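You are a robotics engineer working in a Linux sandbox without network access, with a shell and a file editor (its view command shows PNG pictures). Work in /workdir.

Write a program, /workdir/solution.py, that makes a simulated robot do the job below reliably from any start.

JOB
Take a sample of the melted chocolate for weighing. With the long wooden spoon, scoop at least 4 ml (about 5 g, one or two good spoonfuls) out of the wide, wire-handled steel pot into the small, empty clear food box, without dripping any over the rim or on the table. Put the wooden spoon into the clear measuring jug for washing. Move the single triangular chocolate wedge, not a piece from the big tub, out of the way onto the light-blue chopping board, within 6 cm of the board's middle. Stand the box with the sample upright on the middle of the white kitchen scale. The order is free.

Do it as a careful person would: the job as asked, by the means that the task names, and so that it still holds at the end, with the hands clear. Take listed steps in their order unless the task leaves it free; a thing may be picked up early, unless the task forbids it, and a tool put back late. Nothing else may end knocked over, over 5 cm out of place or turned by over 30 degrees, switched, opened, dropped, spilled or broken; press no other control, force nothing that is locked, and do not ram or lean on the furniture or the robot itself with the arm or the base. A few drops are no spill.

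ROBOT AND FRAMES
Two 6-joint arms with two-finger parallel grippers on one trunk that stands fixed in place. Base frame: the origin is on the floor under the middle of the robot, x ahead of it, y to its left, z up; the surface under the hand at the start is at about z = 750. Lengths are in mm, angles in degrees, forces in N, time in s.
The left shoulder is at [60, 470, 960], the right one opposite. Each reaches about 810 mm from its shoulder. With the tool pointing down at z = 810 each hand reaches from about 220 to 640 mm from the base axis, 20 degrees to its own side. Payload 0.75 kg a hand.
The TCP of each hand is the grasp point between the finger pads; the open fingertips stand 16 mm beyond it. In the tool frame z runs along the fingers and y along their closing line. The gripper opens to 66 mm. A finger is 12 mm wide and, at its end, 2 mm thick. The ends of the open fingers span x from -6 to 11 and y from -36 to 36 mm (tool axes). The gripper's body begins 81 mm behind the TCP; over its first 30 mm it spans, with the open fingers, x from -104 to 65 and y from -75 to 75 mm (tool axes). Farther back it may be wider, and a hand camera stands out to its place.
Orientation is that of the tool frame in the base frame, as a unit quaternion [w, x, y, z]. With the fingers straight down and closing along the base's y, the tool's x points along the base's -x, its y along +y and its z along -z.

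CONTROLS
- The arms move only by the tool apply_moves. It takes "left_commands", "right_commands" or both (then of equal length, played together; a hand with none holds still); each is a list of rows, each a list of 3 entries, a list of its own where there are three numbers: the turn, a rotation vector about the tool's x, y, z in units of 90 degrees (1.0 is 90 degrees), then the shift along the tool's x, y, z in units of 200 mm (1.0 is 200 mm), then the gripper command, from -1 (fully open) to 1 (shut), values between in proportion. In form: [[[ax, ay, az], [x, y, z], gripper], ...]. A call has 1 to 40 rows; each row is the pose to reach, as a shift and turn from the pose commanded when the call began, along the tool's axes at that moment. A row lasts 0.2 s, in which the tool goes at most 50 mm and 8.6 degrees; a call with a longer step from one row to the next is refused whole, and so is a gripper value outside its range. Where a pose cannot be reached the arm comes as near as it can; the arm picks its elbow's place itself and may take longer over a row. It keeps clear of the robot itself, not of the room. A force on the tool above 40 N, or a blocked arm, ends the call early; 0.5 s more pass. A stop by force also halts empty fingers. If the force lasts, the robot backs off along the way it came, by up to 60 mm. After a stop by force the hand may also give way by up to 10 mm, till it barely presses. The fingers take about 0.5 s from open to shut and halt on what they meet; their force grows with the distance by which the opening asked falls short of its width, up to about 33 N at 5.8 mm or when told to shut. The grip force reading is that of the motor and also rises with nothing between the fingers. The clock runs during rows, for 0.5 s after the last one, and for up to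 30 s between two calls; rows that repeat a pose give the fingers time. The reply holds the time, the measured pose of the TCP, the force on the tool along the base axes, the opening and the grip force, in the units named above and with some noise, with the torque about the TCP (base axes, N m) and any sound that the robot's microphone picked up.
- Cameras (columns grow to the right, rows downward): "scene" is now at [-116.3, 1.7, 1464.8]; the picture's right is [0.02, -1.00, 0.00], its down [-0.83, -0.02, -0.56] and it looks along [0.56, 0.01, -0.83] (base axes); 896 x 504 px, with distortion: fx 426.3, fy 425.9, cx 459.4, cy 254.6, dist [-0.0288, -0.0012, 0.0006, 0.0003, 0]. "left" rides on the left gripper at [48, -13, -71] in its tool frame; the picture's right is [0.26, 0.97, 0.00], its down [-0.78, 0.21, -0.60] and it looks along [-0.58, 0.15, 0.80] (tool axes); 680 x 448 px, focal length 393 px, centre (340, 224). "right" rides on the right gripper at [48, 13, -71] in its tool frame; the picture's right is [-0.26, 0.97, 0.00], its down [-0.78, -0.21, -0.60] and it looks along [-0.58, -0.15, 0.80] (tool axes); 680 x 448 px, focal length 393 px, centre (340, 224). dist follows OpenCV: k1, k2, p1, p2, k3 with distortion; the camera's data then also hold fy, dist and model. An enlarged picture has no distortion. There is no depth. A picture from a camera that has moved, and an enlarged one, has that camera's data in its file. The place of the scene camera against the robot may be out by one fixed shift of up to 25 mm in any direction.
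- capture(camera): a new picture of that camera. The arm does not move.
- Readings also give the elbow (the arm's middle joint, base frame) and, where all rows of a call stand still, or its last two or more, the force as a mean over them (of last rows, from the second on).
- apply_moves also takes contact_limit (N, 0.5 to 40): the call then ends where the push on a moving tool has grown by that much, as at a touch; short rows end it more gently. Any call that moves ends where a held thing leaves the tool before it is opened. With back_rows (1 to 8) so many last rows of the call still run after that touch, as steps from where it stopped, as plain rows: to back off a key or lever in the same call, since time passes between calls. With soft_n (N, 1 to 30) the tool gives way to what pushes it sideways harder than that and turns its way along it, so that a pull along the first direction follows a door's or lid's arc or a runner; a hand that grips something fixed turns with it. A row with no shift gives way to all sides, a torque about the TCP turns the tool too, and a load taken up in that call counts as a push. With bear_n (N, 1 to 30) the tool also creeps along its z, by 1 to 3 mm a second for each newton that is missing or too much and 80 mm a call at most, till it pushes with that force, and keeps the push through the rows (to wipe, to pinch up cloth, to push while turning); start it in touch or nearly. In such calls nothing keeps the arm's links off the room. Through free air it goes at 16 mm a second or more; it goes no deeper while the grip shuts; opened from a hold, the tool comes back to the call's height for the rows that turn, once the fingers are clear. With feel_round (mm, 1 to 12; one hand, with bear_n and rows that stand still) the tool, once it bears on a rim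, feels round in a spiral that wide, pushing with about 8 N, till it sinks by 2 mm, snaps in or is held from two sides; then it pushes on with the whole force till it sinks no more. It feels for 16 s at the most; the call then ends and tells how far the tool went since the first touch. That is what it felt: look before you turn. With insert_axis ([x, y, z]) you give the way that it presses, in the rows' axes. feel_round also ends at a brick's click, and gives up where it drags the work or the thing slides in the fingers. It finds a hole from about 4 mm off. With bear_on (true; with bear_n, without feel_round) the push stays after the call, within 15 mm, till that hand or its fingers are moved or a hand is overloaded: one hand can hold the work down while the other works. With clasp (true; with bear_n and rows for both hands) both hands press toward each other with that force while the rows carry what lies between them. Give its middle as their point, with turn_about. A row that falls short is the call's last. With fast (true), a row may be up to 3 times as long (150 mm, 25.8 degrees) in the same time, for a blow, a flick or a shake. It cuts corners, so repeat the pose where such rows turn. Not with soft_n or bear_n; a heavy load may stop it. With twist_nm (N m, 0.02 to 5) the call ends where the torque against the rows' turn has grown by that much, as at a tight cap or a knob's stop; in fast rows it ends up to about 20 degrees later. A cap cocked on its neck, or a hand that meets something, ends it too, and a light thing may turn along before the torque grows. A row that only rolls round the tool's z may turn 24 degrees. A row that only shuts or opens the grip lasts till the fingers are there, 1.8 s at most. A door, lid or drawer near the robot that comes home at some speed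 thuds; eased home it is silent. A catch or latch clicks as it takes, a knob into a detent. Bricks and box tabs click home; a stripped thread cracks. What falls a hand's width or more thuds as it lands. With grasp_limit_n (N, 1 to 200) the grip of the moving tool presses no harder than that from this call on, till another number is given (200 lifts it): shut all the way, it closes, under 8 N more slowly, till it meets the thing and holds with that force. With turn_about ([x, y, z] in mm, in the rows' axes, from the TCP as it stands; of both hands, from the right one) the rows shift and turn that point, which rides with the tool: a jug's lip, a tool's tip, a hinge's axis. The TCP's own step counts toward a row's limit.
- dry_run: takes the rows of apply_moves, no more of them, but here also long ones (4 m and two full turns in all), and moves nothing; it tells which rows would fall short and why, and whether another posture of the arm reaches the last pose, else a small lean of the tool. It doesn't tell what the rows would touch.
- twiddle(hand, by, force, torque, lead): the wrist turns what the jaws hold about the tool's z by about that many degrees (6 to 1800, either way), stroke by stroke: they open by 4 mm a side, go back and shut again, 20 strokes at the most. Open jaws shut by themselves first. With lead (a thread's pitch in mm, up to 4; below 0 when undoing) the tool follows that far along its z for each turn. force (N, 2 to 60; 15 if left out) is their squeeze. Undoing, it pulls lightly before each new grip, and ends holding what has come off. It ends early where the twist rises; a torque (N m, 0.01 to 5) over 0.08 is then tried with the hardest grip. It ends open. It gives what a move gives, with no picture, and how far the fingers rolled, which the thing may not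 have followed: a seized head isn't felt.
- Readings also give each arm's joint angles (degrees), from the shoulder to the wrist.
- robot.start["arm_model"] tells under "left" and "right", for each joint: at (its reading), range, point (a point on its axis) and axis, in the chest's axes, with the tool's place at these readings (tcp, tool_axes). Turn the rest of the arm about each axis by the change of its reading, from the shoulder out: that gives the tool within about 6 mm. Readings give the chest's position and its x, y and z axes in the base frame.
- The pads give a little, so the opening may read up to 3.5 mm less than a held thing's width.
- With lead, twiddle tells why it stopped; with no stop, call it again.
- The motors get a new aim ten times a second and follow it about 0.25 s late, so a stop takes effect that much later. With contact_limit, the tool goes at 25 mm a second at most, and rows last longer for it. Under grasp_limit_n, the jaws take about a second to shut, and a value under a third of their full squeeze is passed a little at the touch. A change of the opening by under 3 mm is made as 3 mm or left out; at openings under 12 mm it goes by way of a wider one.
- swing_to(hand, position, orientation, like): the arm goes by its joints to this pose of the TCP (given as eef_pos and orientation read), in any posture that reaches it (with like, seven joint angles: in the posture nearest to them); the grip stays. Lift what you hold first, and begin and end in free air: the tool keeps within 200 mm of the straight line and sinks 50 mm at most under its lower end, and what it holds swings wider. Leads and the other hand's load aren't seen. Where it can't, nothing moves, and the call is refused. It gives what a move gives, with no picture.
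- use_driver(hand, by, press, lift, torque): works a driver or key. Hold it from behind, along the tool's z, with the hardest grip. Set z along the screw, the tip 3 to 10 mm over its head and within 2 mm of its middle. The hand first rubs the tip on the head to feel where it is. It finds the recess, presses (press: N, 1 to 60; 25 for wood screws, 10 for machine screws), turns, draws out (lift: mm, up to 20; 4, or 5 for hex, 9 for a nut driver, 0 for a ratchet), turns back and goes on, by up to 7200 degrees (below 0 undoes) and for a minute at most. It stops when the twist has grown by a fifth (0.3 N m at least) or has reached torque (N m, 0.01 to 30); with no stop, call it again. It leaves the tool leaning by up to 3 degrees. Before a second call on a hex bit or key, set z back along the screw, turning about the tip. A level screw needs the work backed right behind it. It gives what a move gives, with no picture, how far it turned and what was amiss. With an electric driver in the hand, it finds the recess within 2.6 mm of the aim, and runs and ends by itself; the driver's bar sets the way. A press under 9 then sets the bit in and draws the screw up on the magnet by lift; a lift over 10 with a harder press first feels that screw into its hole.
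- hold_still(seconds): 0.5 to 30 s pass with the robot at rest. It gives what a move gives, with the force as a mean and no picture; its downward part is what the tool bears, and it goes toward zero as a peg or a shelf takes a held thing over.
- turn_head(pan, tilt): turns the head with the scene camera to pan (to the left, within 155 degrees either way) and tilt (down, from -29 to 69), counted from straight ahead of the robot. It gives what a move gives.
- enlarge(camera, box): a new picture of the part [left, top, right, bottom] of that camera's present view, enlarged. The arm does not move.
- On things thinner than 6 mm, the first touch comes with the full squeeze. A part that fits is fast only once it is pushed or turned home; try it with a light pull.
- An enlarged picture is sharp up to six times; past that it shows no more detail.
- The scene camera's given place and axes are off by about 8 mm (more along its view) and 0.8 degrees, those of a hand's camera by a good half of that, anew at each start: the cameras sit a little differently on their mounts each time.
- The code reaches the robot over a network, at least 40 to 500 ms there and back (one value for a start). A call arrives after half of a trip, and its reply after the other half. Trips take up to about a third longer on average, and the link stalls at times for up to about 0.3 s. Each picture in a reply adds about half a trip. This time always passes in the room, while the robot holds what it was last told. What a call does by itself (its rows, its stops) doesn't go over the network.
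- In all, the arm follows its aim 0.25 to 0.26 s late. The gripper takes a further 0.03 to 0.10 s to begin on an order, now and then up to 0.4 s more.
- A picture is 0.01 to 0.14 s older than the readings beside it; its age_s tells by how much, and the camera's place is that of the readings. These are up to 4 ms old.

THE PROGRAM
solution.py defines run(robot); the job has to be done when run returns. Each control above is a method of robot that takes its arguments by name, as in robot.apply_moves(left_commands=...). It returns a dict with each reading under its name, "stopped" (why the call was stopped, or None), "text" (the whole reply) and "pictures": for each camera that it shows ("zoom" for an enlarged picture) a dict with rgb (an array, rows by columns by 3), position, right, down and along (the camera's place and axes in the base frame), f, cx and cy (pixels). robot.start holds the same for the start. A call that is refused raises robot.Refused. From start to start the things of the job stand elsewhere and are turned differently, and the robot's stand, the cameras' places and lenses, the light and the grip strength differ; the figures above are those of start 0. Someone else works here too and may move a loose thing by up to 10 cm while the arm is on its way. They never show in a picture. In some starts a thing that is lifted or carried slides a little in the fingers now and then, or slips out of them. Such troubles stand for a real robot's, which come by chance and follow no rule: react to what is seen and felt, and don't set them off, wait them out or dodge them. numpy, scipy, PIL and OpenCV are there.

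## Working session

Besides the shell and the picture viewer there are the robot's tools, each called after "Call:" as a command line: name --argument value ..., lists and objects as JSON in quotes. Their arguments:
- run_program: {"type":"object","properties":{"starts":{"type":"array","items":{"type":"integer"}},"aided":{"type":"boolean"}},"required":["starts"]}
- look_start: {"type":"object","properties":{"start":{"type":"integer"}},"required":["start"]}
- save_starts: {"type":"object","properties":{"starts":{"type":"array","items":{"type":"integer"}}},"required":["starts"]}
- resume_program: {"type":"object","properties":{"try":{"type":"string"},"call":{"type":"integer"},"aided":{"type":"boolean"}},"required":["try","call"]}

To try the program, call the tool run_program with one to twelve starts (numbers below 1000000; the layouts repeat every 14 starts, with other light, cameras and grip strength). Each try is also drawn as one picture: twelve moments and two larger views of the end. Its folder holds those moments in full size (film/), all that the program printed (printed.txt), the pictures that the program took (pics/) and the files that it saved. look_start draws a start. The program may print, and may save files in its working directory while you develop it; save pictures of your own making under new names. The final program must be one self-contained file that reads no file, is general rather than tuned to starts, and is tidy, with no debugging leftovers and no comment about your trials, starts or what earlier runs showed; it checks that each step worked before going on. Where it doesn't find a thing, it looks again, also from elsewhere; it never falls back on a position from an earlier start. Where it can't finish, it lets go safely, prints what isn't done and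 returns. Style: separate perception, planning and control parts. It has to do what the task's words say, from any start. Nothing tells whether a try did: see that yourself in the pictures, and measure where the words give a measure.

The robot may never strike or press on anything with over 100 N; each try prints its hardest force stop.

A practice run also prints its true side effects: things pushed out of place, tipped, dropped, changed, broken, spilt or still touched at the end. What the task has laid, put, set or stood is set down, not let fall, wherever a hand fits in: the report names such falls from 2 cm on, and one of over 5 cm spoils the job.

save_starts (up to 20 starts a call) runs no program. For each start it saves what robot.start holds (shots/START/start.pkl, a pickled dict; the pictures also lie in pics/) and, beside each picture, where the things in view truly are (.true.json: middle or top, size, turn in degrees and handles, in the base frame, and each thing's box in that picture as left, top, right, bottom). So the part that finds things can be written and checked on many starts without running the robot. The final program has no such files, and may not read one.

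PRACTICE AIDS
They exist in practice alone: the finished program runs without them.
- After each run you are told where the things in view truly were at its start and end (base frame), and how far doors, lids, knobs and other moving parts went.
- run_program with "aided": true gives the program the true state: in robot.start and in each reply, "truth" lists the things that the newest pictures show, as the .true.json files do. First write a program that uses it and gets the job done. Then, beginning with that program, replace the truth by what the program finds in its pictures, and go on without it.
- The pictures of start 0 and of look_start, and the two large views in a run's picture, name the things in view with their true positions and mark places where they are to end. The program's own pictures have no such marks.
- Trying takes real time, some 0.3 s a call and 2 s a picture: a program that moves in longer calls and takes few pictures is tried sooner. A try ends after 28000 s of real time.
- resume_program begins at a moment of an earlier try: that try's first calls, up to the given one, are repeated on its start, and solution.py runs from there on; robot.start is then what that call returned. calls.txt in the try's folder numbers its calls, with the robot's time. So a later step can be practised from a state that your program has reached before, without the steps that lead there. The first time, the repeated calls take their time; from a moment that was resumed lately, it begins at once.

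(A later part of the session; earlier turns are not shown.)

```bash
cd /workdir; ls; wc -l src/*.py dev/*.py; cat build.sh; cat src/a_base.py
```

```text
__pycache__
build.sh
dev
pics
runs
shots
solution.py
src
start0
   115 src/a_base.py
   362 src/b_see.py
   323 src/c_plan.py
   291 src/d_control.py
   364 src/e_job.py
    23 dev/cal0.py
     9 dev/draw.py
    21 dev/exp1.py
    58 dev/hook.py
    91 dev/lib0.py
    54 dev/lib1.py
    17 dev/mont.py
     2 dev/nowedge.py
    20 dev/ps.py
    31 dev/replay.py
    42 dev/simplan.py
    12 dev/t1.py
    30 dev/t2.py
    19 dev/t3.py
     9 dev/t4.py
     9 dev/t5.py
    15 dev/t6.py
    28 dev/t7.py
    55 dev/t8.py
    32 dev/t9.py
    24 dev/viz.py
  2056 total
#!/bin/bash
cd /workdir; cat src/a_base.py src/b_see.py src/c_plan.py src/d_control.py src/e_job.py > solution.py
for h in "$@"; do cat dev/$h.py >> solution.py; done
python3 -m py_compile solution.py
"""Takes a sample of melted chocolate for weighing.

Parts: geometry, perception, planning, control, the job. Lengths are in mm, angles in degrees.
"""
from dataclasses import dataclass, replace

import cv2
import numpy as np
from scipy.optimize import least_squares
from scipy.spatial.transform import Rotation

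# ----------------------------------------------------------------------------------------------
# Geometry
# ----------------------------------------------------------------------------------------------

TABLE = 750.0
UP = np.array([0.0, 0.0, 1.0])
FINGERS_DOWN = np.diag([-1.0, 1.0, -1.0])


class Trouble(Exception):
    """A step did not work."""


def turn(axis, angle):
    """Rotation matrices about the axis 0, 1 or 2, for one angle or an array of them."""
    angle = np.radians(np.asarray(angle, float))
    i, j = (axis + 1) % 3, (axis + 2) % 3
    out = np.zeros(angle.shape + (3, 3))
    out[..., axis, axis] = 1
    out[..., i, i] = out[..., j, j] = np.cos(angle)
    out[..., j, i] = np.sin(angle)
    out[..., i, j] = -np.sin(angle)
    return out


def attitude(yaw, pitch=0.0, roll=0.0):
    """Axes turned by yaw about z, then nose down by pitch, then by roll about the nose."""
    return turn(2, yaw) @ turn(1, pitch) @ turn(0, roll)


def from_rotvec(vector):
    return Rotation.from_rotvec(vector, degrees=True).as_matrix()


def to_rotvec(axes):
    return Rotation.from_matrix(axes).as_rotvec(degrees=True)


def wrap(angle):
    return (angle + 180.0) % 360.0 - 180.0


def heading(vector):
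    return float(np.degrees(np.arctan2(vector[1], vector[0])))


def unit(vectors):
    return vectors / (np.linalg.norm(vectors, axis=-1, keepdims=True) + 1e-9)


@dataclass(frozen=True, eq=False)
class Pose:
    """A frame: its origin and, as columns, its axes. Both may be stacks of many."""
    at: np.ndarray
    axes: np.ndarray

    def __matmul__(self, inner):
        return Pose(self.at + (self.axes @ inner.at[..., None])[..., 0], self.axes @ inner.axes)

    def inverse(self):
        back = np.swapaxes(self.axes, -1, -2)
        return Pose(-(back @ self.at[..., None])[..., 0], back)

    def place(self, points):
        """Points of this frame (N by 3) in the outer frame."""
        return np.asarray(points, float) @ np.swapaxes(self.axes, -1, -2) + self.at[..., None, :]

    def point(self, x, y, z):
        return self.at + self.axes @ np.array([x, y, z], float)

    def moved(self, shift):
        return Pose(self.at + shift, self.axes)

    def toward(self, other, part):
        spin = from_rotvec(part * to_rotvec(self.axes.T @ other.axes))
        return Pose(self.at + part * (other.at - self.at), self.axes @ spin)

    def gap(self, other):
        """Distance and angle to the other pose."""
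        return (float(np.linalg.norm(other.at - self.at)),
                float(np.linalg.norm(to_rotvec(self.axes.T @ other.axes))))

    def miss(self, other):
        """The shift and the turn from this pose to the other, along this one's axes."""
        step = self.inverse() @ other
        return np.r_[step.at, to_rotvec(step.axes)]

    @property
    def yaw(self):
        return heading(self.axes[:, 0])

    @property
    def pitch(self):
        return float(-np.degrees(np.arcsin(self.axes[2, 0])))


LEVEL = Pose(np.zeros(3), np.eye(3))


def standing(x, y, yaw, z=TABLE):
    """The pose of a thing that stands level."""
    return Pose(np.stack(np.broadcast_arrays(x, y, z), -1).astype(float), turn(2, yaw))
```

```bash
cd /workdir; cat src/b_see.py
```

```text
# ----------------------------------------------------------------------------------------------
# Perception: the things' outlines are fitted to the edges in the pictures
# ----------------------------------------------------------------------------------------------

def pieces_of(line):
    """The pieces (N, 2, 3) between the points of a line."""
    return np.stack([line[:-1], line[1:]], 1)


def strokes(corners, z, closed=True, step=4.0):
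    """Short pieces along a polygon at the height z."""
    corners = np.asarray(corners, float)
    if closed:
        corners = np.vstack([corners, corners[:1]])
    run = np.r_[0, np.cumsum(np.linalg.norm(np.diff(corners, axis=0), axis=1))]
    marks = np.linspace(0, run[-1], max(2, int(run[-1] / step) + 1))
    return pieces_of(np.stack([np.interp(marks, run, corners[:, 0]), np.interp(marks, run, corners[:, 1]),
                               np.full(len(marks), float(z))], 1))


def arc(radius, first=0.0, last=360.0, centre=(0.0, 0.0)):
    angles = np.radians(np.linspace(first, last, 2 + int(abs(last - first) / 6)))
    return np.stack([np.cos(angles), np.sin(angles)], 1) * radius + centre


def rounded(length, width, radius, centre=(0.0, 0.0)):
    inner = np.array([length, width]) / 2 - radius
    signs = ((1, 1), (-1, 1), (-1, -1), (1, -1))
    return np.vstack([arc(radius, 90 * k, 90 * k + 90, inner * sign + centre) for k, sign in enumerate(signs)])


def mirrored(corners, z, step=4.0):
    """An open line and its mirror image across the x axis."""
    corners = np.asarray(corners, float)
    return np.vstack([strokes(corners, z, False, step), strokes(corners * [1, -1], z, False, step)])


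@dataclass(frozen=True, eq=False)
class Shape:
    """A thing in its own frame, whose origin lies on what the thing stands on.

    edges are what a camera sees of it. solids are the upright rounded blocks that enclose it:
    middle x, length, width, corner radius, height. period is the turn after which it looks the same.
    """
    name: str
    period: float
    least_score: float
    solids: tuple
    edges: np.ndarray

    @property
    def radius(self):
        return float(np.linalg.norm(self.edges[..., :2], axis=-1).max())


SCALE_TOP, BOARD_TOP, WEDGE_TOP, BOX_RIM, POT_RIM, JUG_RIM = 18.0, 8.0, 23.0, 60.0, 57.0, 144.0
WEDGE_CORNERS = np.array([[33.0, 12.7], [-27.0, 16.7], [-6.0, -29.4]])
SPOON_TIP, SPOON_AXIS, SPOON_LIP, SPOON_BELLY = 149.5, 6.0, 10.5, 9.5
SPOON_BOWL, SPOON_BOWL_HALF = 107.0, np.array([42.4, 24.0])

SCALE = Shape("kitchen scale", 360, 0.8, ((0, 220, 170, 19, 21),), np.vstack([
    strokes(rounded(221, 170, 19), SCALE_TOP - 1),
    strokes(rounded(25, 61, 1, (-85.5, 0.5)), SCALE_TOP),
    strokes(arc(9.5, centre=(-86, -54.5)), SCALE_TOP + 2)]))
BOARD = Shape("chopping board", 360, 0.75, ((0, 146, 260, 14, 8),), np.vstack([
    strokes(rounded(146, 236, 14, (1, 12)), BOARD_TOP),
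    strokes(rounded(126, 191, 12, (2, -1)), BOARD_TOP),
    strokes(rounded(60, 14, 6.9, (2, 110.5)), BOARD_TOP)]))
BOX = Shape("food box", 180, 0.62, ((0, 162, 90, 25, 61),), np.vstack([
    strokes(rounded(162, 90, 25), BOX_RIM),
    strokes(rounded(153, 81, 21), BOX_RIM),
    strokes(rounded(143, 72, 20), 1)]))
POT = Shape("melting pot", 360, 0.55,
            ((0, 140, 140, 70, 58), (118, 110, 38, 12, 69), (-80, 34, 34, 3, 60)), np.vstack([
    mirrored(np.vstack([arc(65.5, 0, 72), [[0, 71]], arc(65.5, 108, 180)]), POT_RIM),
    strokes(arc(53.5), POT_RIM - 3),
    mirrored([[68, 18.5], [130, 14], [160, 13.5], [168, 7], [169, 0]], 63),
    mirrored([[68, 15], [130, 10.5], [158, 10]], 63),
    mirrored([[-68, 16], [-92, 16]], POT_RIM)]))
JUG = Shape("measuring jug", 360, 0.55,
            ((0, 122, 122, 61, 145), (70, 64, 28, 8, 145), (-55, 34, 30, 14, 145)), np.vstack([
    mirrored(np.vstack([arc(59.5, 0, 140), [[-69, 7], [-71, 0]]]), JUG_RIM),
    mirrored([[55, 11], [82, 11]], JUG_RIM - 5),
    strokes(arc(49.5), 2)]))
SPOON = Shape("wooden spoon", 360, 0.9, ((0, 299, 14, 7, 13), (107, 85, 48, 24, 16)), np.vstack([
    strokes(arc(SPOON_BOWL_HALF, -160, 160, (SPOON_BOWL, 0)), SPOON_LIP, False),
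    mirrored([[60, 5.4], [-146, 6.3], [-SPOON_TIP, 0]], SPOON_AXIS)]))
WEDGE = Shape("chocolate wedge", 360, 0.9, ((0, 66, 66, 33, 23),), strokes(WEDGE_CORNERS, WEDGE_TOP, step=2))


def edge_field(rgb, noise=2.5):
    """Each pixel's edge as (cos, sin) of twice its direction, scaled by its local contrast."""
    smooth = cv2.GaussianBlur(rgb, (0, 0), 1.0)
    gx = cv2.Sobel(smooth, cv2.CV_32F, 1, 0, scale=1 / 8)
    gy = cv2.Sobel(smooth, cv2.CV_32F, 0, 1, scale=1 / 8)
    xx, yy, xy = (gx * gx).sum(2), (gy * gy).sum(2), (gx * gy).sum(2)
    around = cv2.GaussianBlur(xx + yy, (0, 0), 2.5)
    return np.dstack([yy - xx, -2 * xy]) / (0.5 * (xx + yy + around) + noise ** 2)[..., None]


def doubled(vectors):
    x, y = vectors[..., 0], vectors[..., 1]
    return np.stack([x * x - y * y, 2 * x * y], -1) / (x * x + y * y + 1e-9)[..., None]


def sample(image, pixels):
    flat = pixels.reshape(-1, pixels.shape[-2], 2).astype(np.float32)
    return cv2.remap(image, flat, None, cv2.INTER_LINEAR).reshape(pixels.shape[:-1] + image.shape[2:])


class View:
    """A picture and its camera, whose frame has x to the picture's right and z along the view.

    fix is the motion from where the camera is said to be to where it is.
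    """

    def __init__(self, picture, fix=LEVEL):
        self.rgb = np.ascontiguousarray(np.asarray(picture["rgb"], np.float32)[..., :3])
        self.camera = fix @ Pose(np.array(picture["position"], float),
                                 np.array([picture["right"], picture["down"], picture["along"]], float).T)
        self.focal = np.array([picture["f"], picture.get("fy", picture["f"])], float)
        self.centre = np.array([picture["cx"], picture["cy"]], float)
        self.radial = np.array(picture.get("dist", (0.0, 0.0))[:2], float)
        self.clear = np.ones(self.rgb.shape[:2], np.float32)
        self.fields = {}

    def project(self, points):
        local = (points - self.camera.at) @ self.camera.axes
        flat = local[..., :2] / np.maximum(local[..., 2:], 1.0)
        if self.radial.any():
            square = np.minimum((flat ** 2).sum(-1, keepdims=True), 3.0)
            flat = flat * (1 + self.radial[0] * square + self.radial[1] * square ** 2)
        return self.centre + self.focal * flat

    def pixel_size(self, point):
        return float(np.linalg.norm(point - self.camera.at) / self.focal[0])

    def hide(self, balls, margin):
        """Marks what lies behind the balls (x, y, z, radius) as not to be seen."""
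        for ball in balls:
            if (ball[:3] - self.camera.at) @ self.camera.axes[:, 2] > ball[3] + margin:
                u, v = np.clip(self.project(ball[:3]), -9999, 9999).astype(int)
                cv2.circle(self.clear, (int(u), int(v)), int((ball[3] + margin) / self.pixel_size(ball[:3])), 0, -1)
        self.fields = {}

    def shows(self, pieces):
        return sample(self.clear, self.project(pieces.mean(-2))) > 0.5

    def field(self, blur):
        """The edge field, blurred by about that many pixels."""
        level = 0 if blur < 0.7 else 1 + int(np.round(2 * np.log2(max(blur, 1.0))))
        if level not in self.fields:
            if level == 0:
                self.fields[0] = edge_field(self.rgb) * self.clear[..., None]
            else:
                sigma = 2 ** ((level - 1) / 2)
                self.fields[level] = cv2.GaussianBlur(self.field(0), (0, 0), sigma) * np.hypot(1, sigma / 1.6)
        return self.fields[level]

    def support(self, pieces, blur=0.0):
        """How well the picture's edges follow each of the pieces (..., N, 2, 3)."""
        ends = self.project(pieces.reshape(-1, 3)).reshape(pieces.shape[:-1] + (2,))
        first, last = ends[..., 0, :], ends[..., 1, :]
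        return (sample(self.field(blur), (first + last) / 2) * doubled(last - first)).sum(-1)

    def from_above(self, centre, reach, z, step):
        """The plane at the height z around the centre, and where it is seen. Columns go with x, rows with y."""
        x, y = np.meshgrid(*(c + np.arange(-r, r + step / 2, step) for c, r in zip(centre, reach)))
        pixels = self.project(np.dstack([x, y, np.full(x.shape, z)])).astype(np.float32)
        plan = cv2.remap(self.rgb, pixels, None, cv2.INTER_LINEAR, borderMode=cv2.BORDER_REPLICATE)
        return plan, sample(self.clear, pixels)


def placed(edges, pose):
    points = pose.place(edges.reshape(-1, 3))
    return points.reshape(points.shape[:-2] + edges.shape)


def all_edges(things):
    return np.vstack([placed(thing.edges, pose) for thing, pose in things.items()])


def climb(merit, first, spread, rounds=10, count=120):
    """Cross-entropy search; merit(candidates, narrowing) rates a batch of parameter vectors."""
    rng = np.random.default_rng(0)
    mean, cover = np.array(first, float), np.diag(np.square(spread, dtype=float))
    for k in range(rounds):
        draws = rng.multivariate_normal(np.zeros(len(mean)), cover, count // 2, method="cholesky")
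        batch = mean + np.vstack([draws, -draws])
        best = batch[np.argsort(merit(batch, 0.72 ** k))[-count // 6:]]
        cover = 0.7 * np.cov(best.T) + 0.3 * cover
        mean = best.mean(0)
    return mean


def best_fit(merit, spread, draws=3000, starts=4):
    """The best parameters around zero, from the likeliest of many draws. Returns them and their merit."""
    spread = np.asarray(spread, float)

    def weighed(batch, narrowing):
        return merit(batch, narrowing) - 0.006 * np.square(batch / spread).sum(1)

    batch = np.random.default_rng(0).normal(size=(draws, len(spread))) * spread
    rating = np.concatenate([weighed(part, 1.5) for part in np.array_split(batch, 1 + draws // 500)])
    fits = np.array([climb(weighed, first, 0.4 * spread, 12, 100) for first in batch[np.argsort(rating)[-starts:]]])
    best = fits[np.argmax(weighed(fits, 0.0))]
    return best, float(merit(best[None], 0.0)[0])


def candidates(view, thing, centre, reach, floor, count=6, cell=3.0):
    """The likeliest places (x, y, yaw) of a thing's middle within the reach around the centre."""
    half = int(thing.radius / cell) + 2
    cells = np.ceil(np.asarray(reach) / cell).astype(int) + half
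    middles, runs = thing.edges.mean(1), thing.edges[:, 1] - thing.edges[:, 0]
    levels = np.round(middles[:, 2] / 6)
    layers = []
    for level in np.unique(levels):
        own = levels == level
        plan, seen = view.from_above(centre, cells * cell, floor + middles[own, 2].mean(), cell / 3)
        field = edge_field(plan) * seen[..., None]
        layers.append((own, cv2.split(cv2.GaussianBlur(field, (0, 0), 2.0)[::3, ::3].astype(np.float32))))
    best = best_yaw = None
    for yaw in np.arange(0, thing.period, min(8.0, np.degrees(1.5 * cell / thing.radius))):
        spin = turn(2, yaw).T
        spots = np.round((middles @ spin)[:, :2] / cell).astype(int) + half
        weights = doubled(runs @ spin)
        total = 0
        for own, channels in layers:
            for k, channel in enumerate(channels):
                kernel = np.zeros((2 * half + 1,) * 2, np.float32)
                np.add.at(kernel, (spots[own, 1], spots[own, 0]), weights[own, k])
                total = total + cv2.matchTemplate(channel, kernel, cv2.TM_CCORR)
        if best is None:
            best, best_yaw = total, np.zeros(total.shape)
        best_yaw[total > best] = yaw
        best = np.maximum(best, total)
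    rows, columns = np.nonzero(best == cv2.dilate(best, np.ones((7, 7), np.uint8)))
    order = np.argsort(-best[rows, columns])[:count]
    corner = np.asarray(centre[:2]) - (cells - half) * cell
    return [(corner[0] + cell * c, corner[1] + cell * r, best_yaw[r, c])
            for r, c in zip(rows[order], columns[order])]


@dataclass(frozen=True, eq=False)
class Sighting:
    """A pose, how well the picture bears it out, and how much of the thing is in sight there."""
    pose: Pose
    score: float
    seen: float


def sighting_at(view, thing, pose, least_seen=0.5):
    pieces = placed(thing.edges, pose)
    seen = float(view.shows(pieces).mean())
    return Sighting(pose, float(view.support(pieces, 0.6 / view.pixel_size(pose.at)).mean() / max(seen, least_seen)), seen)


def settle_outline(view, thing, guess, floor, slack=0.0):
    """Fits a thing near the guess (x, y, yaw). With slack, it may lie that much nearer or farther."""
    start = np.array([guess[0], guess[1], floor])
    blur = 2.0 / view.pixel_size(start)
    nearer = (view.camera.at - start) / (view.camera.at[2] - floor)

    def poses(batch):
        return standing(batch[..., 0], batch[..., 1], batch[..., 2], floor).moved(slack * batch[..., 3:] * nearer)

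    def merit(batch, narrowing):
        return view.support(placed(thing.edges, poses(batch)), blur * narrowing).mean(-1)

    best = climb(merit, (*guess, 0.0), [3, 3, np.degrees(3 / thing.radius), 1], 11 if slack else 7, 60)
    return sighting_at(view, thing, poses(best))


def search(view, thing, centre, reach, floor=TABLE, slack=0.0):
    """The best sighting of a thing within the reach around the centre."""
    fits = [settle_outline(view, thing, guess, floor, slack)
            for guess in candidates(view, thing, centre, reach, floor)]
    return max(fits, key=lambda fit: fit.score)


def track(view, thing, pose, reach, within):
    """The pose of a thing that was at the given one: the same unless it is seen elsewhere, None if it is gone."""
    old = sighting_at(view, thing, pose, 0.05)
    if old.seen > 0.6 and old.score > 1.25 * thing.least_score:
        return pose
    new = search(view, thing, pose.at[:2], (reach, reach), pose.at[2])
    if new.score >= thing.least_score and new.score > old.score + 0.15 and (old.seen > 0.2 or new.seen > 0.8):
        turned = abs(wrap((new.pose.yaw - pose.yaw) * 360 / thing.period)) * thing.period / 360
        return new.pose if new.pose.gap(pose)[0] > within or turned > 10 + within else pose
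    return None if old.seen > 0.3 and old.score < 0.55 * thing.least_score else pose


def swivel(pivot, batch):
    """Motions from rows of a shift and a turn about the pivot."""
    spin = from_rotvec(batch[..., 3:])
    return Pose(pivot + batch[..., :3] - spin @ pivot, spin)


def camera_error(view, pivot, pieces, spread, blur):
    """The motion that brings a camera to where it truly is, from known edges in its picture, and a score."""
    pieces = pieces[view.shows(pieces)]
    if len(pieces) < 20:
        return LEVEL, 0.0
    pieces = pieces[::1 + len(pieces) // 260]

    def merit(batch, narrowing):
        return view.support(placed(pieces, swivel(pivot, batch).inverse()), blur * max(narrowing, 0.16)).mean(-1)

    best, score = best_fit(merit, spread)
    return swivel(pivot, best), score


def spoon_outline(eye):
    """The edges of the spoon in its own frame, as they show to an eye at that place of the frame."""
    half, middle = np.r_[SPOON_BOWL_HALF, SPOON_BELLY], np.array([SPOON_BOWL, 0, SPOON_LIP])
    sight = unit((eye - middle) / half)
    level = unit(np.cross(sight, UP))
    belly = pieces_of(arc(1.0, 0, 180) @ [level, np.cross(sight, level)])
    belly = belly[(belly[:, 0, 2] < -0.3) & (belly[:, 0, 0] > -0.85)]
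    bowl = np.vstack([pieces_of(arc(1.0, -160, 160) @ np.eye(3)[:2]), belly])
    bowl[..., 2] += 0.09 * bowl[..., 0] - 0.18 * bowl[..., 0] ** 2
    flat = np.vstack([mirrored([[58, 5.6], [-144, 6.1]], 0, 6), strokes(arc(6.1, 110, 250, (-144.3, 0)), 0, False, 0.9)])
    across = unit(np.cross([1, 0, 0], eye - SPOON_AXIS * UP))
    return np.vstack([bowl * half + middle, flat[..., :2] @ [[1, 0, 0], across] + SPOON_AXIS * UP])


def held_spoon(view, expected, grip, spread, lowest=-np.inf):
    """The spoon near the expected pose, turning about the grip. What lies under the height lowest is covered."""
    def fit(near, solve):
        edges = spoon_outline(near.inverse().point(*view.camera.at))
        shown = view.shows(placed(edges, near)) & (placed(edges, near)[:, 0, 2] > lowest)
        if shown.mean() < 0.25:
            return Sighting(near, 0.0, float(shown.mean()))

        def poses(batch):
            return near @ swivel(near.inverse().point(*grip), batch)

        def merit(batch, narrowing):
            return view.support(placed(edges[shown], poses(batch)), 4.0 * max(narrowing, 0.15) / view.pixel_size(grip)).mean(-1)

        best, score = solve(merit)
        return Sighting(poses(best), score, float(shown.mean()))

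    rough = fit(expected, lambda merit: best_fit(merit, spread, 5000, 6))
    return fit(rough.pose, lambda merit: best_fit(lambda batch, narrowing: merit(batch, 0.4 * narrowing),
                                                  (3, 3, 3, 3, 1.5, 1.5), 1500, 3))


def spoon_gauges(view, spoon):
    """What a picture tells of the spoon's pose: functions of a pose that are zero for the true one, with their noise."""
    def gauge(spots, signs, lengthwise, noise):
        ray = unit(spoon.point(*spots[0]) - view.camera.at)
        across = unit(np.cross(ray, spoon.axes[:, 0]))
        way = np.cross(across, ray) if lengthwise else across
        return lambda pose: signs @ (pose.place(spots) - spoon.place(spots)) @ way, noise

    bowl, butt = [(SPOON_BOWL - 12, 0, SPOON_LIP - 2)], [(-SPOON_TIP, 0, SPOON_AXIS)]
    sides = [(SPOON_BOWL, side * SPOON_BOWL_HALF[1], SPOON_LIP) for side in (-1, 1)]
    shown = view.shows(spoon.place([bowl[0], butt[0]])[:, None])
    return [gauge(bowl, [1], False, 0.8 if shown[0] else 3), gauge(bowl, [1], True, 1.2 if shown[0] else 8),
            gauge(butt, [1], False, 1.8), gauge(butt, [1], True, 2.5 if shown[1] else 30),
            gauge(sides, [1, -1], False, 3 if shown[0] else 30)]
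```

```bash
cd /workdir; cat src/c_plan.py
```

```text
# ----------------------------------------------------------------------------------------------
# Planning: the arm's linkage, room around it, and the ways of the hand and the spoon
# ----------------------------------------------------------------------------------------------

UPPER_ARM, FOREARM, HAND, FINGERTIP, FULLY_OPEN = np.array([60.0, 0.0, 300.0]), 300.0, 199.7, 16.0, 66.0
WRIST_TO_TOOL = np.array([[0.0, 0.0, 1.0], [0.0, 1.0, 0.0], [-1.0, 0.0, 0.0]])
JOINTS_LOW = np.array([-175.0, -104.0, 2.0, -175.0, 8.0, -175.0])
JOINTS_HIGH = np.array([175.0, 70.0, 178.0, 175.0, 121.0, 175.0])
STAND_FRONT, STAND_TOP = 188.0, 835.0

HAND_BALLS = np.array(
    [(x, y, -96, 17) for x in (-21, 0, 21) for y in (-59, -30, 0, 30, 59)]
    + [(x, y, -96, 17) for x in (-55, -87) for y in (-12, 12)]
    + [(-80, 0, -128, 28), (48, 0, -88, 24), (0, 0, -135, 45), (0, 0, -190, 40)], float)
SPOON_BALLS = np.array(
    [(x, 0, SPOON_AXIS, 7) for x in range(-143, 70, 14)]
    + [(x, y, 8, 8) for x in (88, 107, 126) for y in (-13, 13)] + [(141, 0, 8, 8)], float)
LOAD_BALLS = {SPOON: SPOON_BALLS,
              WEDGE: np.array([(x, y, 8, 8) for x, y in WEDGE_CORNERS], float),
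              BOX: np.array([(x, y, 8, 8) for x in (-68, -23, 23, 68) for y in (-33, 33)], float)}


def stack(poses):
    return Pose(np.array([pose.at for pose in poses]), np.array([pose.axes for pose in poses]))


def through(poses, step, swing=4.0):
    """Poses along straight lines through the given ones, without the first."""
    out = []
    for first, last in zip(poses, poses[1:]):
        distance, angle = first.gap(last)
        count = int(np.ceil(max(distance / step, angle / swing, 1)))
        out += [first.toward(last, k / count) for k in range(1, count + 1)]
    return out


def carried(balls, pose):
    centres = pose.place(balls[:, :3])
    return np.concatenate([centres, np.broadcast_to(balls[:, 3:], centres.shape[:-1] + (1,))], -1)


class Linkage:
    """One arm with its elbow up and its wrist bent down. All methods take stacks.

    offsets is how far the joints truly stand from their readings, shift how far the shoulder from its place.
    """

    def __init__(self, side, offsets=0.0, shift=0.0):
        self.sign = 1.0 if side == "right" else -1.0
        self.offsets = offsets
        self.shoulder = np.array([60.0, -470.0 * self.sign, 960.0]) + shift
        self.span = np.linalg.norm(UPPER_ARM) + FOREARM

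    def bearing(self, point):
        return heading(point - self.shoulder)

    def links(self, joints):
        """Elbow, wrist and tool."""
        swing, lift, bend, twist, tilt, roll = np.moveaxis(joints + self.offsets, -1, 0)
        elbow = self.shoulder + attitude(self.sign * swing, lift) @ UPPER_ARM
        forearm = attitude(self.sign * swing, lift + bend - 90, self.sign * twist)
        wrist = elbow + FOREARM * forearm[..., 0]
        axes = forearm @ turn(1, tilt) @ turn(0, self.sign * roll) @ WRIST_TO_TOOL
        return elbow, wrist, Pose(wrist + HAND * axes[..., 2], axes)

    def tool(self, joints):
        return self.links(joints)[2]

    def joints(self, tool):
        x, y, z = np.moveaxis(tool.at - HAND * tool.axes[..., 2] - self.shoulder, -1, 0)
        swing, out, upper = np.degrees(np.arctan2(y, x)), np.hypot(x, y), np.linalg.norm(UPPER_ARM)
        far = np.hypot(out, z)
        rise = np.arctan2(z, out) + np.arccos(np.clip((upper ** 2 + far ** 2 - FOREARM ** 2) / (2 * upper * far), -1, 1))
        lift = np.degrees(np.arctan2(UPPER_ARM[2], UPPER_ARM[0]) - rise)
        dip = np.degrees(np.arctan2(upper * np.sin(rise) - z, out - upper * np.cos(rise)))
        hand = np.swapaxes(attitude(swing, dip), -1, -2) @ tool.axes @ WRIST_TO_TOOL.T
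        twist = np.degrees(np.arctan2(hand[..., 1, 0], -hand[..., 2, 0]))
        tilt = np.degrees(np.arccos(np.clip(hand[..., 0, 0], -1, 1)))
        roll = np.degrees(np.arctan2(hand[..., 0, 1], hand[..., 0, 2]))
        joints = [self.sign * swing, lift, dip + 90 - lift, self.sign * twist, tilt, self.sign * roll]
        return np.stack(joints, -1) - self.offsets

    def leeway(self, tools):
        """The least margin along a path, to the joints' ends in degrees or to full stretch in half mm."""
        joints = self.joints(tools)
        if len(joints) > 1 and np.abs(np.diff(joints, axis=0)).max() > 100:
            return -50.0
        stretch = self.span - np.linalg.norm(tools.at - HAND * tools.axes[..., 2] - self.shoulder, axis=-1).max()
        return float(min((joints - JOINTS_LOW).min(), (JOINTS_HIGH - joints).min(), stretch / 2))

    def balls(self, joints):
        """Balls (x, y, z, radius) that enclose the arm and the hand without its fingers."""
        elbow, wrist, tool = self.links(joints)
        parts = np.linspace(0, 1, 9)[:, None]
        arm = np.concatenate([self.shoulder + parts * (elbow - self.shoulder)[..., None, :],
                              elbow[..., None, :] + parts * (wrist - elbow)[..., None, :]], -2)[..., 3:, :]
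        arm = np.concatenate([arm, np.full(arm.shape[:-1] + (1,), 40.0)], -1)
        return np.concatenate([arm, carried(HAND_BALLS, tool)], -2)


def finger_balls(width):
    return np.array([(0, side * (width / 2 + out), z, radius) for side in (-1, 1)
                     for out, z, radius in ((2, 9, 7), (4, -6, 9), (7, -24, 12), (11, -45, 16), (13, -68, 18))], float)


def clearance(balls, things):
    """The least gap between the balls and the things (a pose for each shape) or the robot's stand."""
    balls = balls.reshape(-1, 4)

    def gap(beside, above):
        outside = np.hypot(np.maximum(beside, 0), np.maximum(above, 0))
        return (outside + np.minimum(np.maximum(beside, above), 0) - balls[:, 3]).min()

    gaps = [gap(balls[:, 0] - STAND_FRONT, balls[:, 2] - STAND_TOP)]
    for thing, pose in things.items():
        local = pose.inverse().place(balls[:, :3])
        for middle, length, width, radius, height in thing.solids:
            over = np.abs(local[:, :2] - [middle, 0]) - [length / 2 - radius, width / 2 - radius]
            beside = np.linalg.norm(np.maximum(over, 0), axis=1) + np.minimum(over.max(1), 0) - radius
            gaps.append(gap(beside, local[:, 2] - height))
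    return float(min(gaps))


def without(things, *left_out):
    return {thing: pose for thing, pose in things.items() if thing not in left_out}


def strain(linkage, tools, things, width, load=None):
    """How near a path of the tool comes to the arm's limits and to things: 0 is at ease, inf won't do.

    load is the balls of what is held, in the tool's frame.
    """
    tools = stack(tools)
    leeway = linkage.leeway(tools)
    if leeway < 2:
        return np.inf
    body = linkage.balls(linkage.joints(tools))
    small = finger_balls(width) if load is None else np.vstack([finger_balls(width), load])
    room = min(clearance(body, things), clearance(carried(small, tools), things) + 8,
               (body[..., 2] - body[..., 3]).min() - TABLE)
    return np.inf if room < 2 else (max(0.0, 16 - leeway) ** 2 + max(0.0, 26 - room) ** 2) / 10


def easiest(options, cost, what):
    """The option of least cost."""
    options = list(options)
    costs = [cost(option) for option in options]
    if not np.isfinite(min(costs, default=np.inf)):
        raise Trouble(f"no free way to {what}")
    return options[int(np.argmin(costs))]


def joint_way(linkage, first, last):
    """Tool poses from one pose to another with all joints turning evenly."""
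    ends = linkage.joints(stack([first, last]))
    tools = linkage.tool(np.linspace(ends[0], ends[1], 25))
    poses = [Pose(at, axes) for at, axes in zip(tools.at, tools.axes)]
    lengths = np.array([a.gap(b) for a, b in zip(poses, poses[1:])]).max(0) * 24
    tools = linkage.tool(np.linspace(ends[0], ends[1], 2 + int(max(lengths[0] / 28, lengths[1] / 5))))
    return [Pose(at, axes) for at, axes in zip(tools.at[1:], tools.axes[1:])]


def free_way(linkage, first, last, things, width, load=None):
    """A way through free air: up as far as is needed, across, and down."""
    def way(height):
        over = [pose.moved(UP * max(0.0, height - pose.at[2])) for pose in (first, last)]
        return (through([first, over[0]], 20), joint_way(linkage, *over), through([over[1], last], 20))

    def cost(height):
        rising, across, sinking = way(height)
        if min(linkage.leeway(stack(rising)), linkage.leeway(stack(sinking))) < 0:
            return np.inf
        return strain(linkage, across, things, width, load) + (height - lowest) / 20

    lowest = min(first.at[2], last.at[2])
    return sum(way(easiest(lowest + np.arange(0, 200, 20.0), cost, "move the hand")), [])


def pinch(point, yaw, lean=0.0, side_lean=0.0):
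    """The tool with its fingertips at the point, closing across the yaw and leaning along it."""
    axes = attitude(yaw, 0.0, side_lean) @ turn(1, -lean) @ FINGERS_DOWN
    return Pose(np.asarray(point, float) - FINGERTIP * axes[:, 2], axes)


def backed(tool, distance):
    """The tool drawn back along its fingers."""
    return tool.moved(-distance * tool.axes[:, 2])


@dataclass(frozen=True, eq=False)
class Grasp:
    """A way to hold a thing: the tool in the thing's frame, and how much less it is liked than the best."""
    tool: Pose
    opening: float
    widths: tuple
    grounded: bool
    dislike: float


def wedge_grasps():
    """Grips on a corner and the side across from it; the fingers lean so that they cannot miss the corner."""
    grasps = []
    for k, dislike in ((2, 0), (1, 3)):
        corner, first, last = np.roll(WEDGE_CORNERS, -k, axis=0)
        along = unit(last - first)
        middle = (corner + first + along * ((corner - first) @ along)) / 2
        for way in (along, -along):
            grasps += [Grasp(pinch((*(middle + way * 8 * np.tan(np.radians(lean))), 6), heading(way), lean),
                             FULLY_OPEN, (25, 60), False, dislike + abs(abs(lean) - 28) / 4 + (lean < 0))
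                       for lean in (-28, -18, 18, 28)]
    return grasps


def box_grasps():
    walls = [((0, side * 42), 0, 0) for side in (-1, 1)] + [((side * 78, 0), 90, 6) for side in (-1, 1)]
    return [Grasp(pinch((*spot, BOX_RIM - 30), yaw + flip, lean), 40, (0.4, 12), False, dislike + lean / 10)
            for spot, yaw, dislike in walls for flip in (0, 180) for lean in (0, 12)]


def spoon_grasp(back, lean, side_lean, dislike, flip=0):
    """A grip on the spoon's handle, that far back from its tip."""
    point = (SPOON_TIP - back, SPOON_AXIS * np.tan(np.radians(side_lean)) * (-1 if flip else 1), 0)
    return Grasp(pinch(point, flip, lean, side_lean), 44, (7, 15), True, dislike + side_lean ** 2 / 25)


def scooping_grasps():
    return [spoon_grasp(back, lean, side, abs(back - 192) / 8 + abs(lean - 8) / 5)
            for back in (176, 192, 208) for lean in (0, 8, 16) for side in (-10, 0, 10)]


def shifting_grasps():
    return [spoon_grasp(back, lean, side, abs(back - 130) / 50 + abs(lean) / 10 + flip / 60, flip)
            for back in (100, 130, 240, 260, 280) for lean in (-15, 0, 15) for side in (-10, 0, 10) for flip in (0, 180)]


def grasp_strain(linkage, grasp, pose, things):
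    tool = pose @ grasp.tool
    way = [backed(tool, distance) for distance in (90, 50, 25, 0)] + [tool.moved(UP * 45)]
    return grasp.dislike + strain(linkage, way, things, grasp.opening)


def spoon_shift(linkage, spoon, things):
    """For a spoon that lies hemmed in: a grip to shift it by, and a place near by with room to take it."""
    def place_cost(place):
        way = stack(through([spoon, place], 15.0, 6.0))
        if clearance(carried(SPOON_BALLS, way), things) < min(4.0, clearance(carried(SPOON_BALLS, spoon), things)):
            return np.inf
        return grasp_strain(linkage, usual, place, things) + spoon.gap(place)[0] / 15 + spoon.gap(place)[1] / 8

    def cost(option):
        grasp, place = option
        return costs[place] + sum(grasp_strain(linkage, grasp, pose, things) for pose in (spoon, place))

    usual = min(scooping_grasps(), key=lambda grasp: grasp.dislike)
    places = [spoon @ standing(ahead, aside, yaw, 0.0)
              for ahead in (-30, 0, 30) for aside in range(-90, 91, 15) for yaw in (-24, -12, 0, 12, 24)]
    costs = {place: place_cost(place) for place in places}
    grasps = sorted(shifting_grasps(), key=lambda grasp: grasp_strain(linkage, grasp, spoon, things))[:10]
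    return easiest([(grasp, place) for grasp in grasps for place in sorted(places, key=costs.get)[:8]], cost, "free the spoon")


def spoon_by(spot, point, yaw, pitch=0.0, roll=0.0):
    """The spoon with the spot of its axis (x in its frame) at the point."""
    axes = attitude(yaw, pitch, roll)
    return Pose(np.asarray(point, float) - axes @ [spot, 0.0, SPOON_AXIS], axes)


def tip_way(vessel, yaw, stations):
    """Spoon poses at a vessel from stations: the tip's lead over the middle, its height, the pitch."""
    return [spoon_by(SPOON_TIP, vessel.at + attitude(yaw) @ [lead, 0, height], yaw, pitch)
            for lead, height, pitch in stations]


CARRY_PITCH = -2.0
ABOVE_POT = (36, 108, CARRY_PITCH)
DIP = ((33, 88, 18), (30, 72, 36), (30, 42, 36), (31, 9, 36))
SCOOP = ((38, 22, 29), (41, 35, 21), (42, 47, 14), (42, 60, 7), (42, 74, 3))
OVER_POT = (42, 92, CARRY_PITCH)
POUR = ((CARRY_PITCH, 0), (8, 28), (15, 55), (22, 80))
INTO_JUG = ((40, JUG_RIM + 40, CARRY_PITCH), (25, JUG_RIM + 28, 30), (5, JUG_RIM + 20, 66),
            (10, JUG_RIM - 55, 66), (24, 12, 66))


def spoon_strain(linkage, in_hand, poses, things, vessel):
    """The strain of a way of the spoon at a vessel, which the spoon but not the hand may come close to."""
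    tools = [pose @ in_hand.inverse() for pose in poses]
    return (strain(linkage, tools, things, 12.0)
            + strain(linkage, tools, without(things, vessel), 12.0, carried(SPOON_BALLS, in_hand)))


def scoop_options(linkage, in_hand, things):
    """The cost of scooping at each of some yaws."""
    pot = things[POT]
    bearing = linkage.bearing(pot.at)
    return {bearing + turned: abs(turned + 10) / 10 + spoon_strain(
        linkage, in_hand, tip_way(pot, bearing + turned, (ABOVE_POT, *DIP, *SCOOP, OVER_POT)), things, POT)
        for turned in range(-40, 41, 10)}


def pour_way(box, yaw, side):
    """Spoon poses from level over the box to tipped to one side."""
    return [spoon_by(SPOON_BOWL + 12, box.point(0, 0, BOX_RIM + 36), yaw, pitch, side * roll) for pitch, roll in POUR]


def level_way(first, last, step=14.0):
    """Spoon poses that bring its bowl straight from one place to another, keeping it level."""
    def by_bowl(pose):
        return Pose(pose.point(SPOON_BOWL, 0, SPOON_AXIS), pose.axes)

    offset = Pose(-np.array([SPOON_BOWL, 0, SPOON_AXIS]), np.eye(3))
    return [pose @ offset for pose in through([by_bowl(first), by_bowl(last)], step, 3.0)]


def camera_aimed(side, place, target, roll):
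    """The tool pose that puts a hand's camera at the place, looking at the target."""
    sign = 1 if side == "right" else -1
    mount = np.array([[-0.26 * sign, 0.97, 0], [-0.78, -0.21 * sign, -0.6], [-0.58, -0.15 * sign, 0.8]]).T
    mount = Pose(np.array([48.0, 13.0 * sign, -71.0]), Rotation.from_matrix(mount).as_matrix())
    along = unit(target - place)
    right = unit(np.cross(along, UP))
    return Pose(place, np.stack([right, np.cross(along, right), along], 1) @ turn(2, roll)) @ mount.inverse()
```

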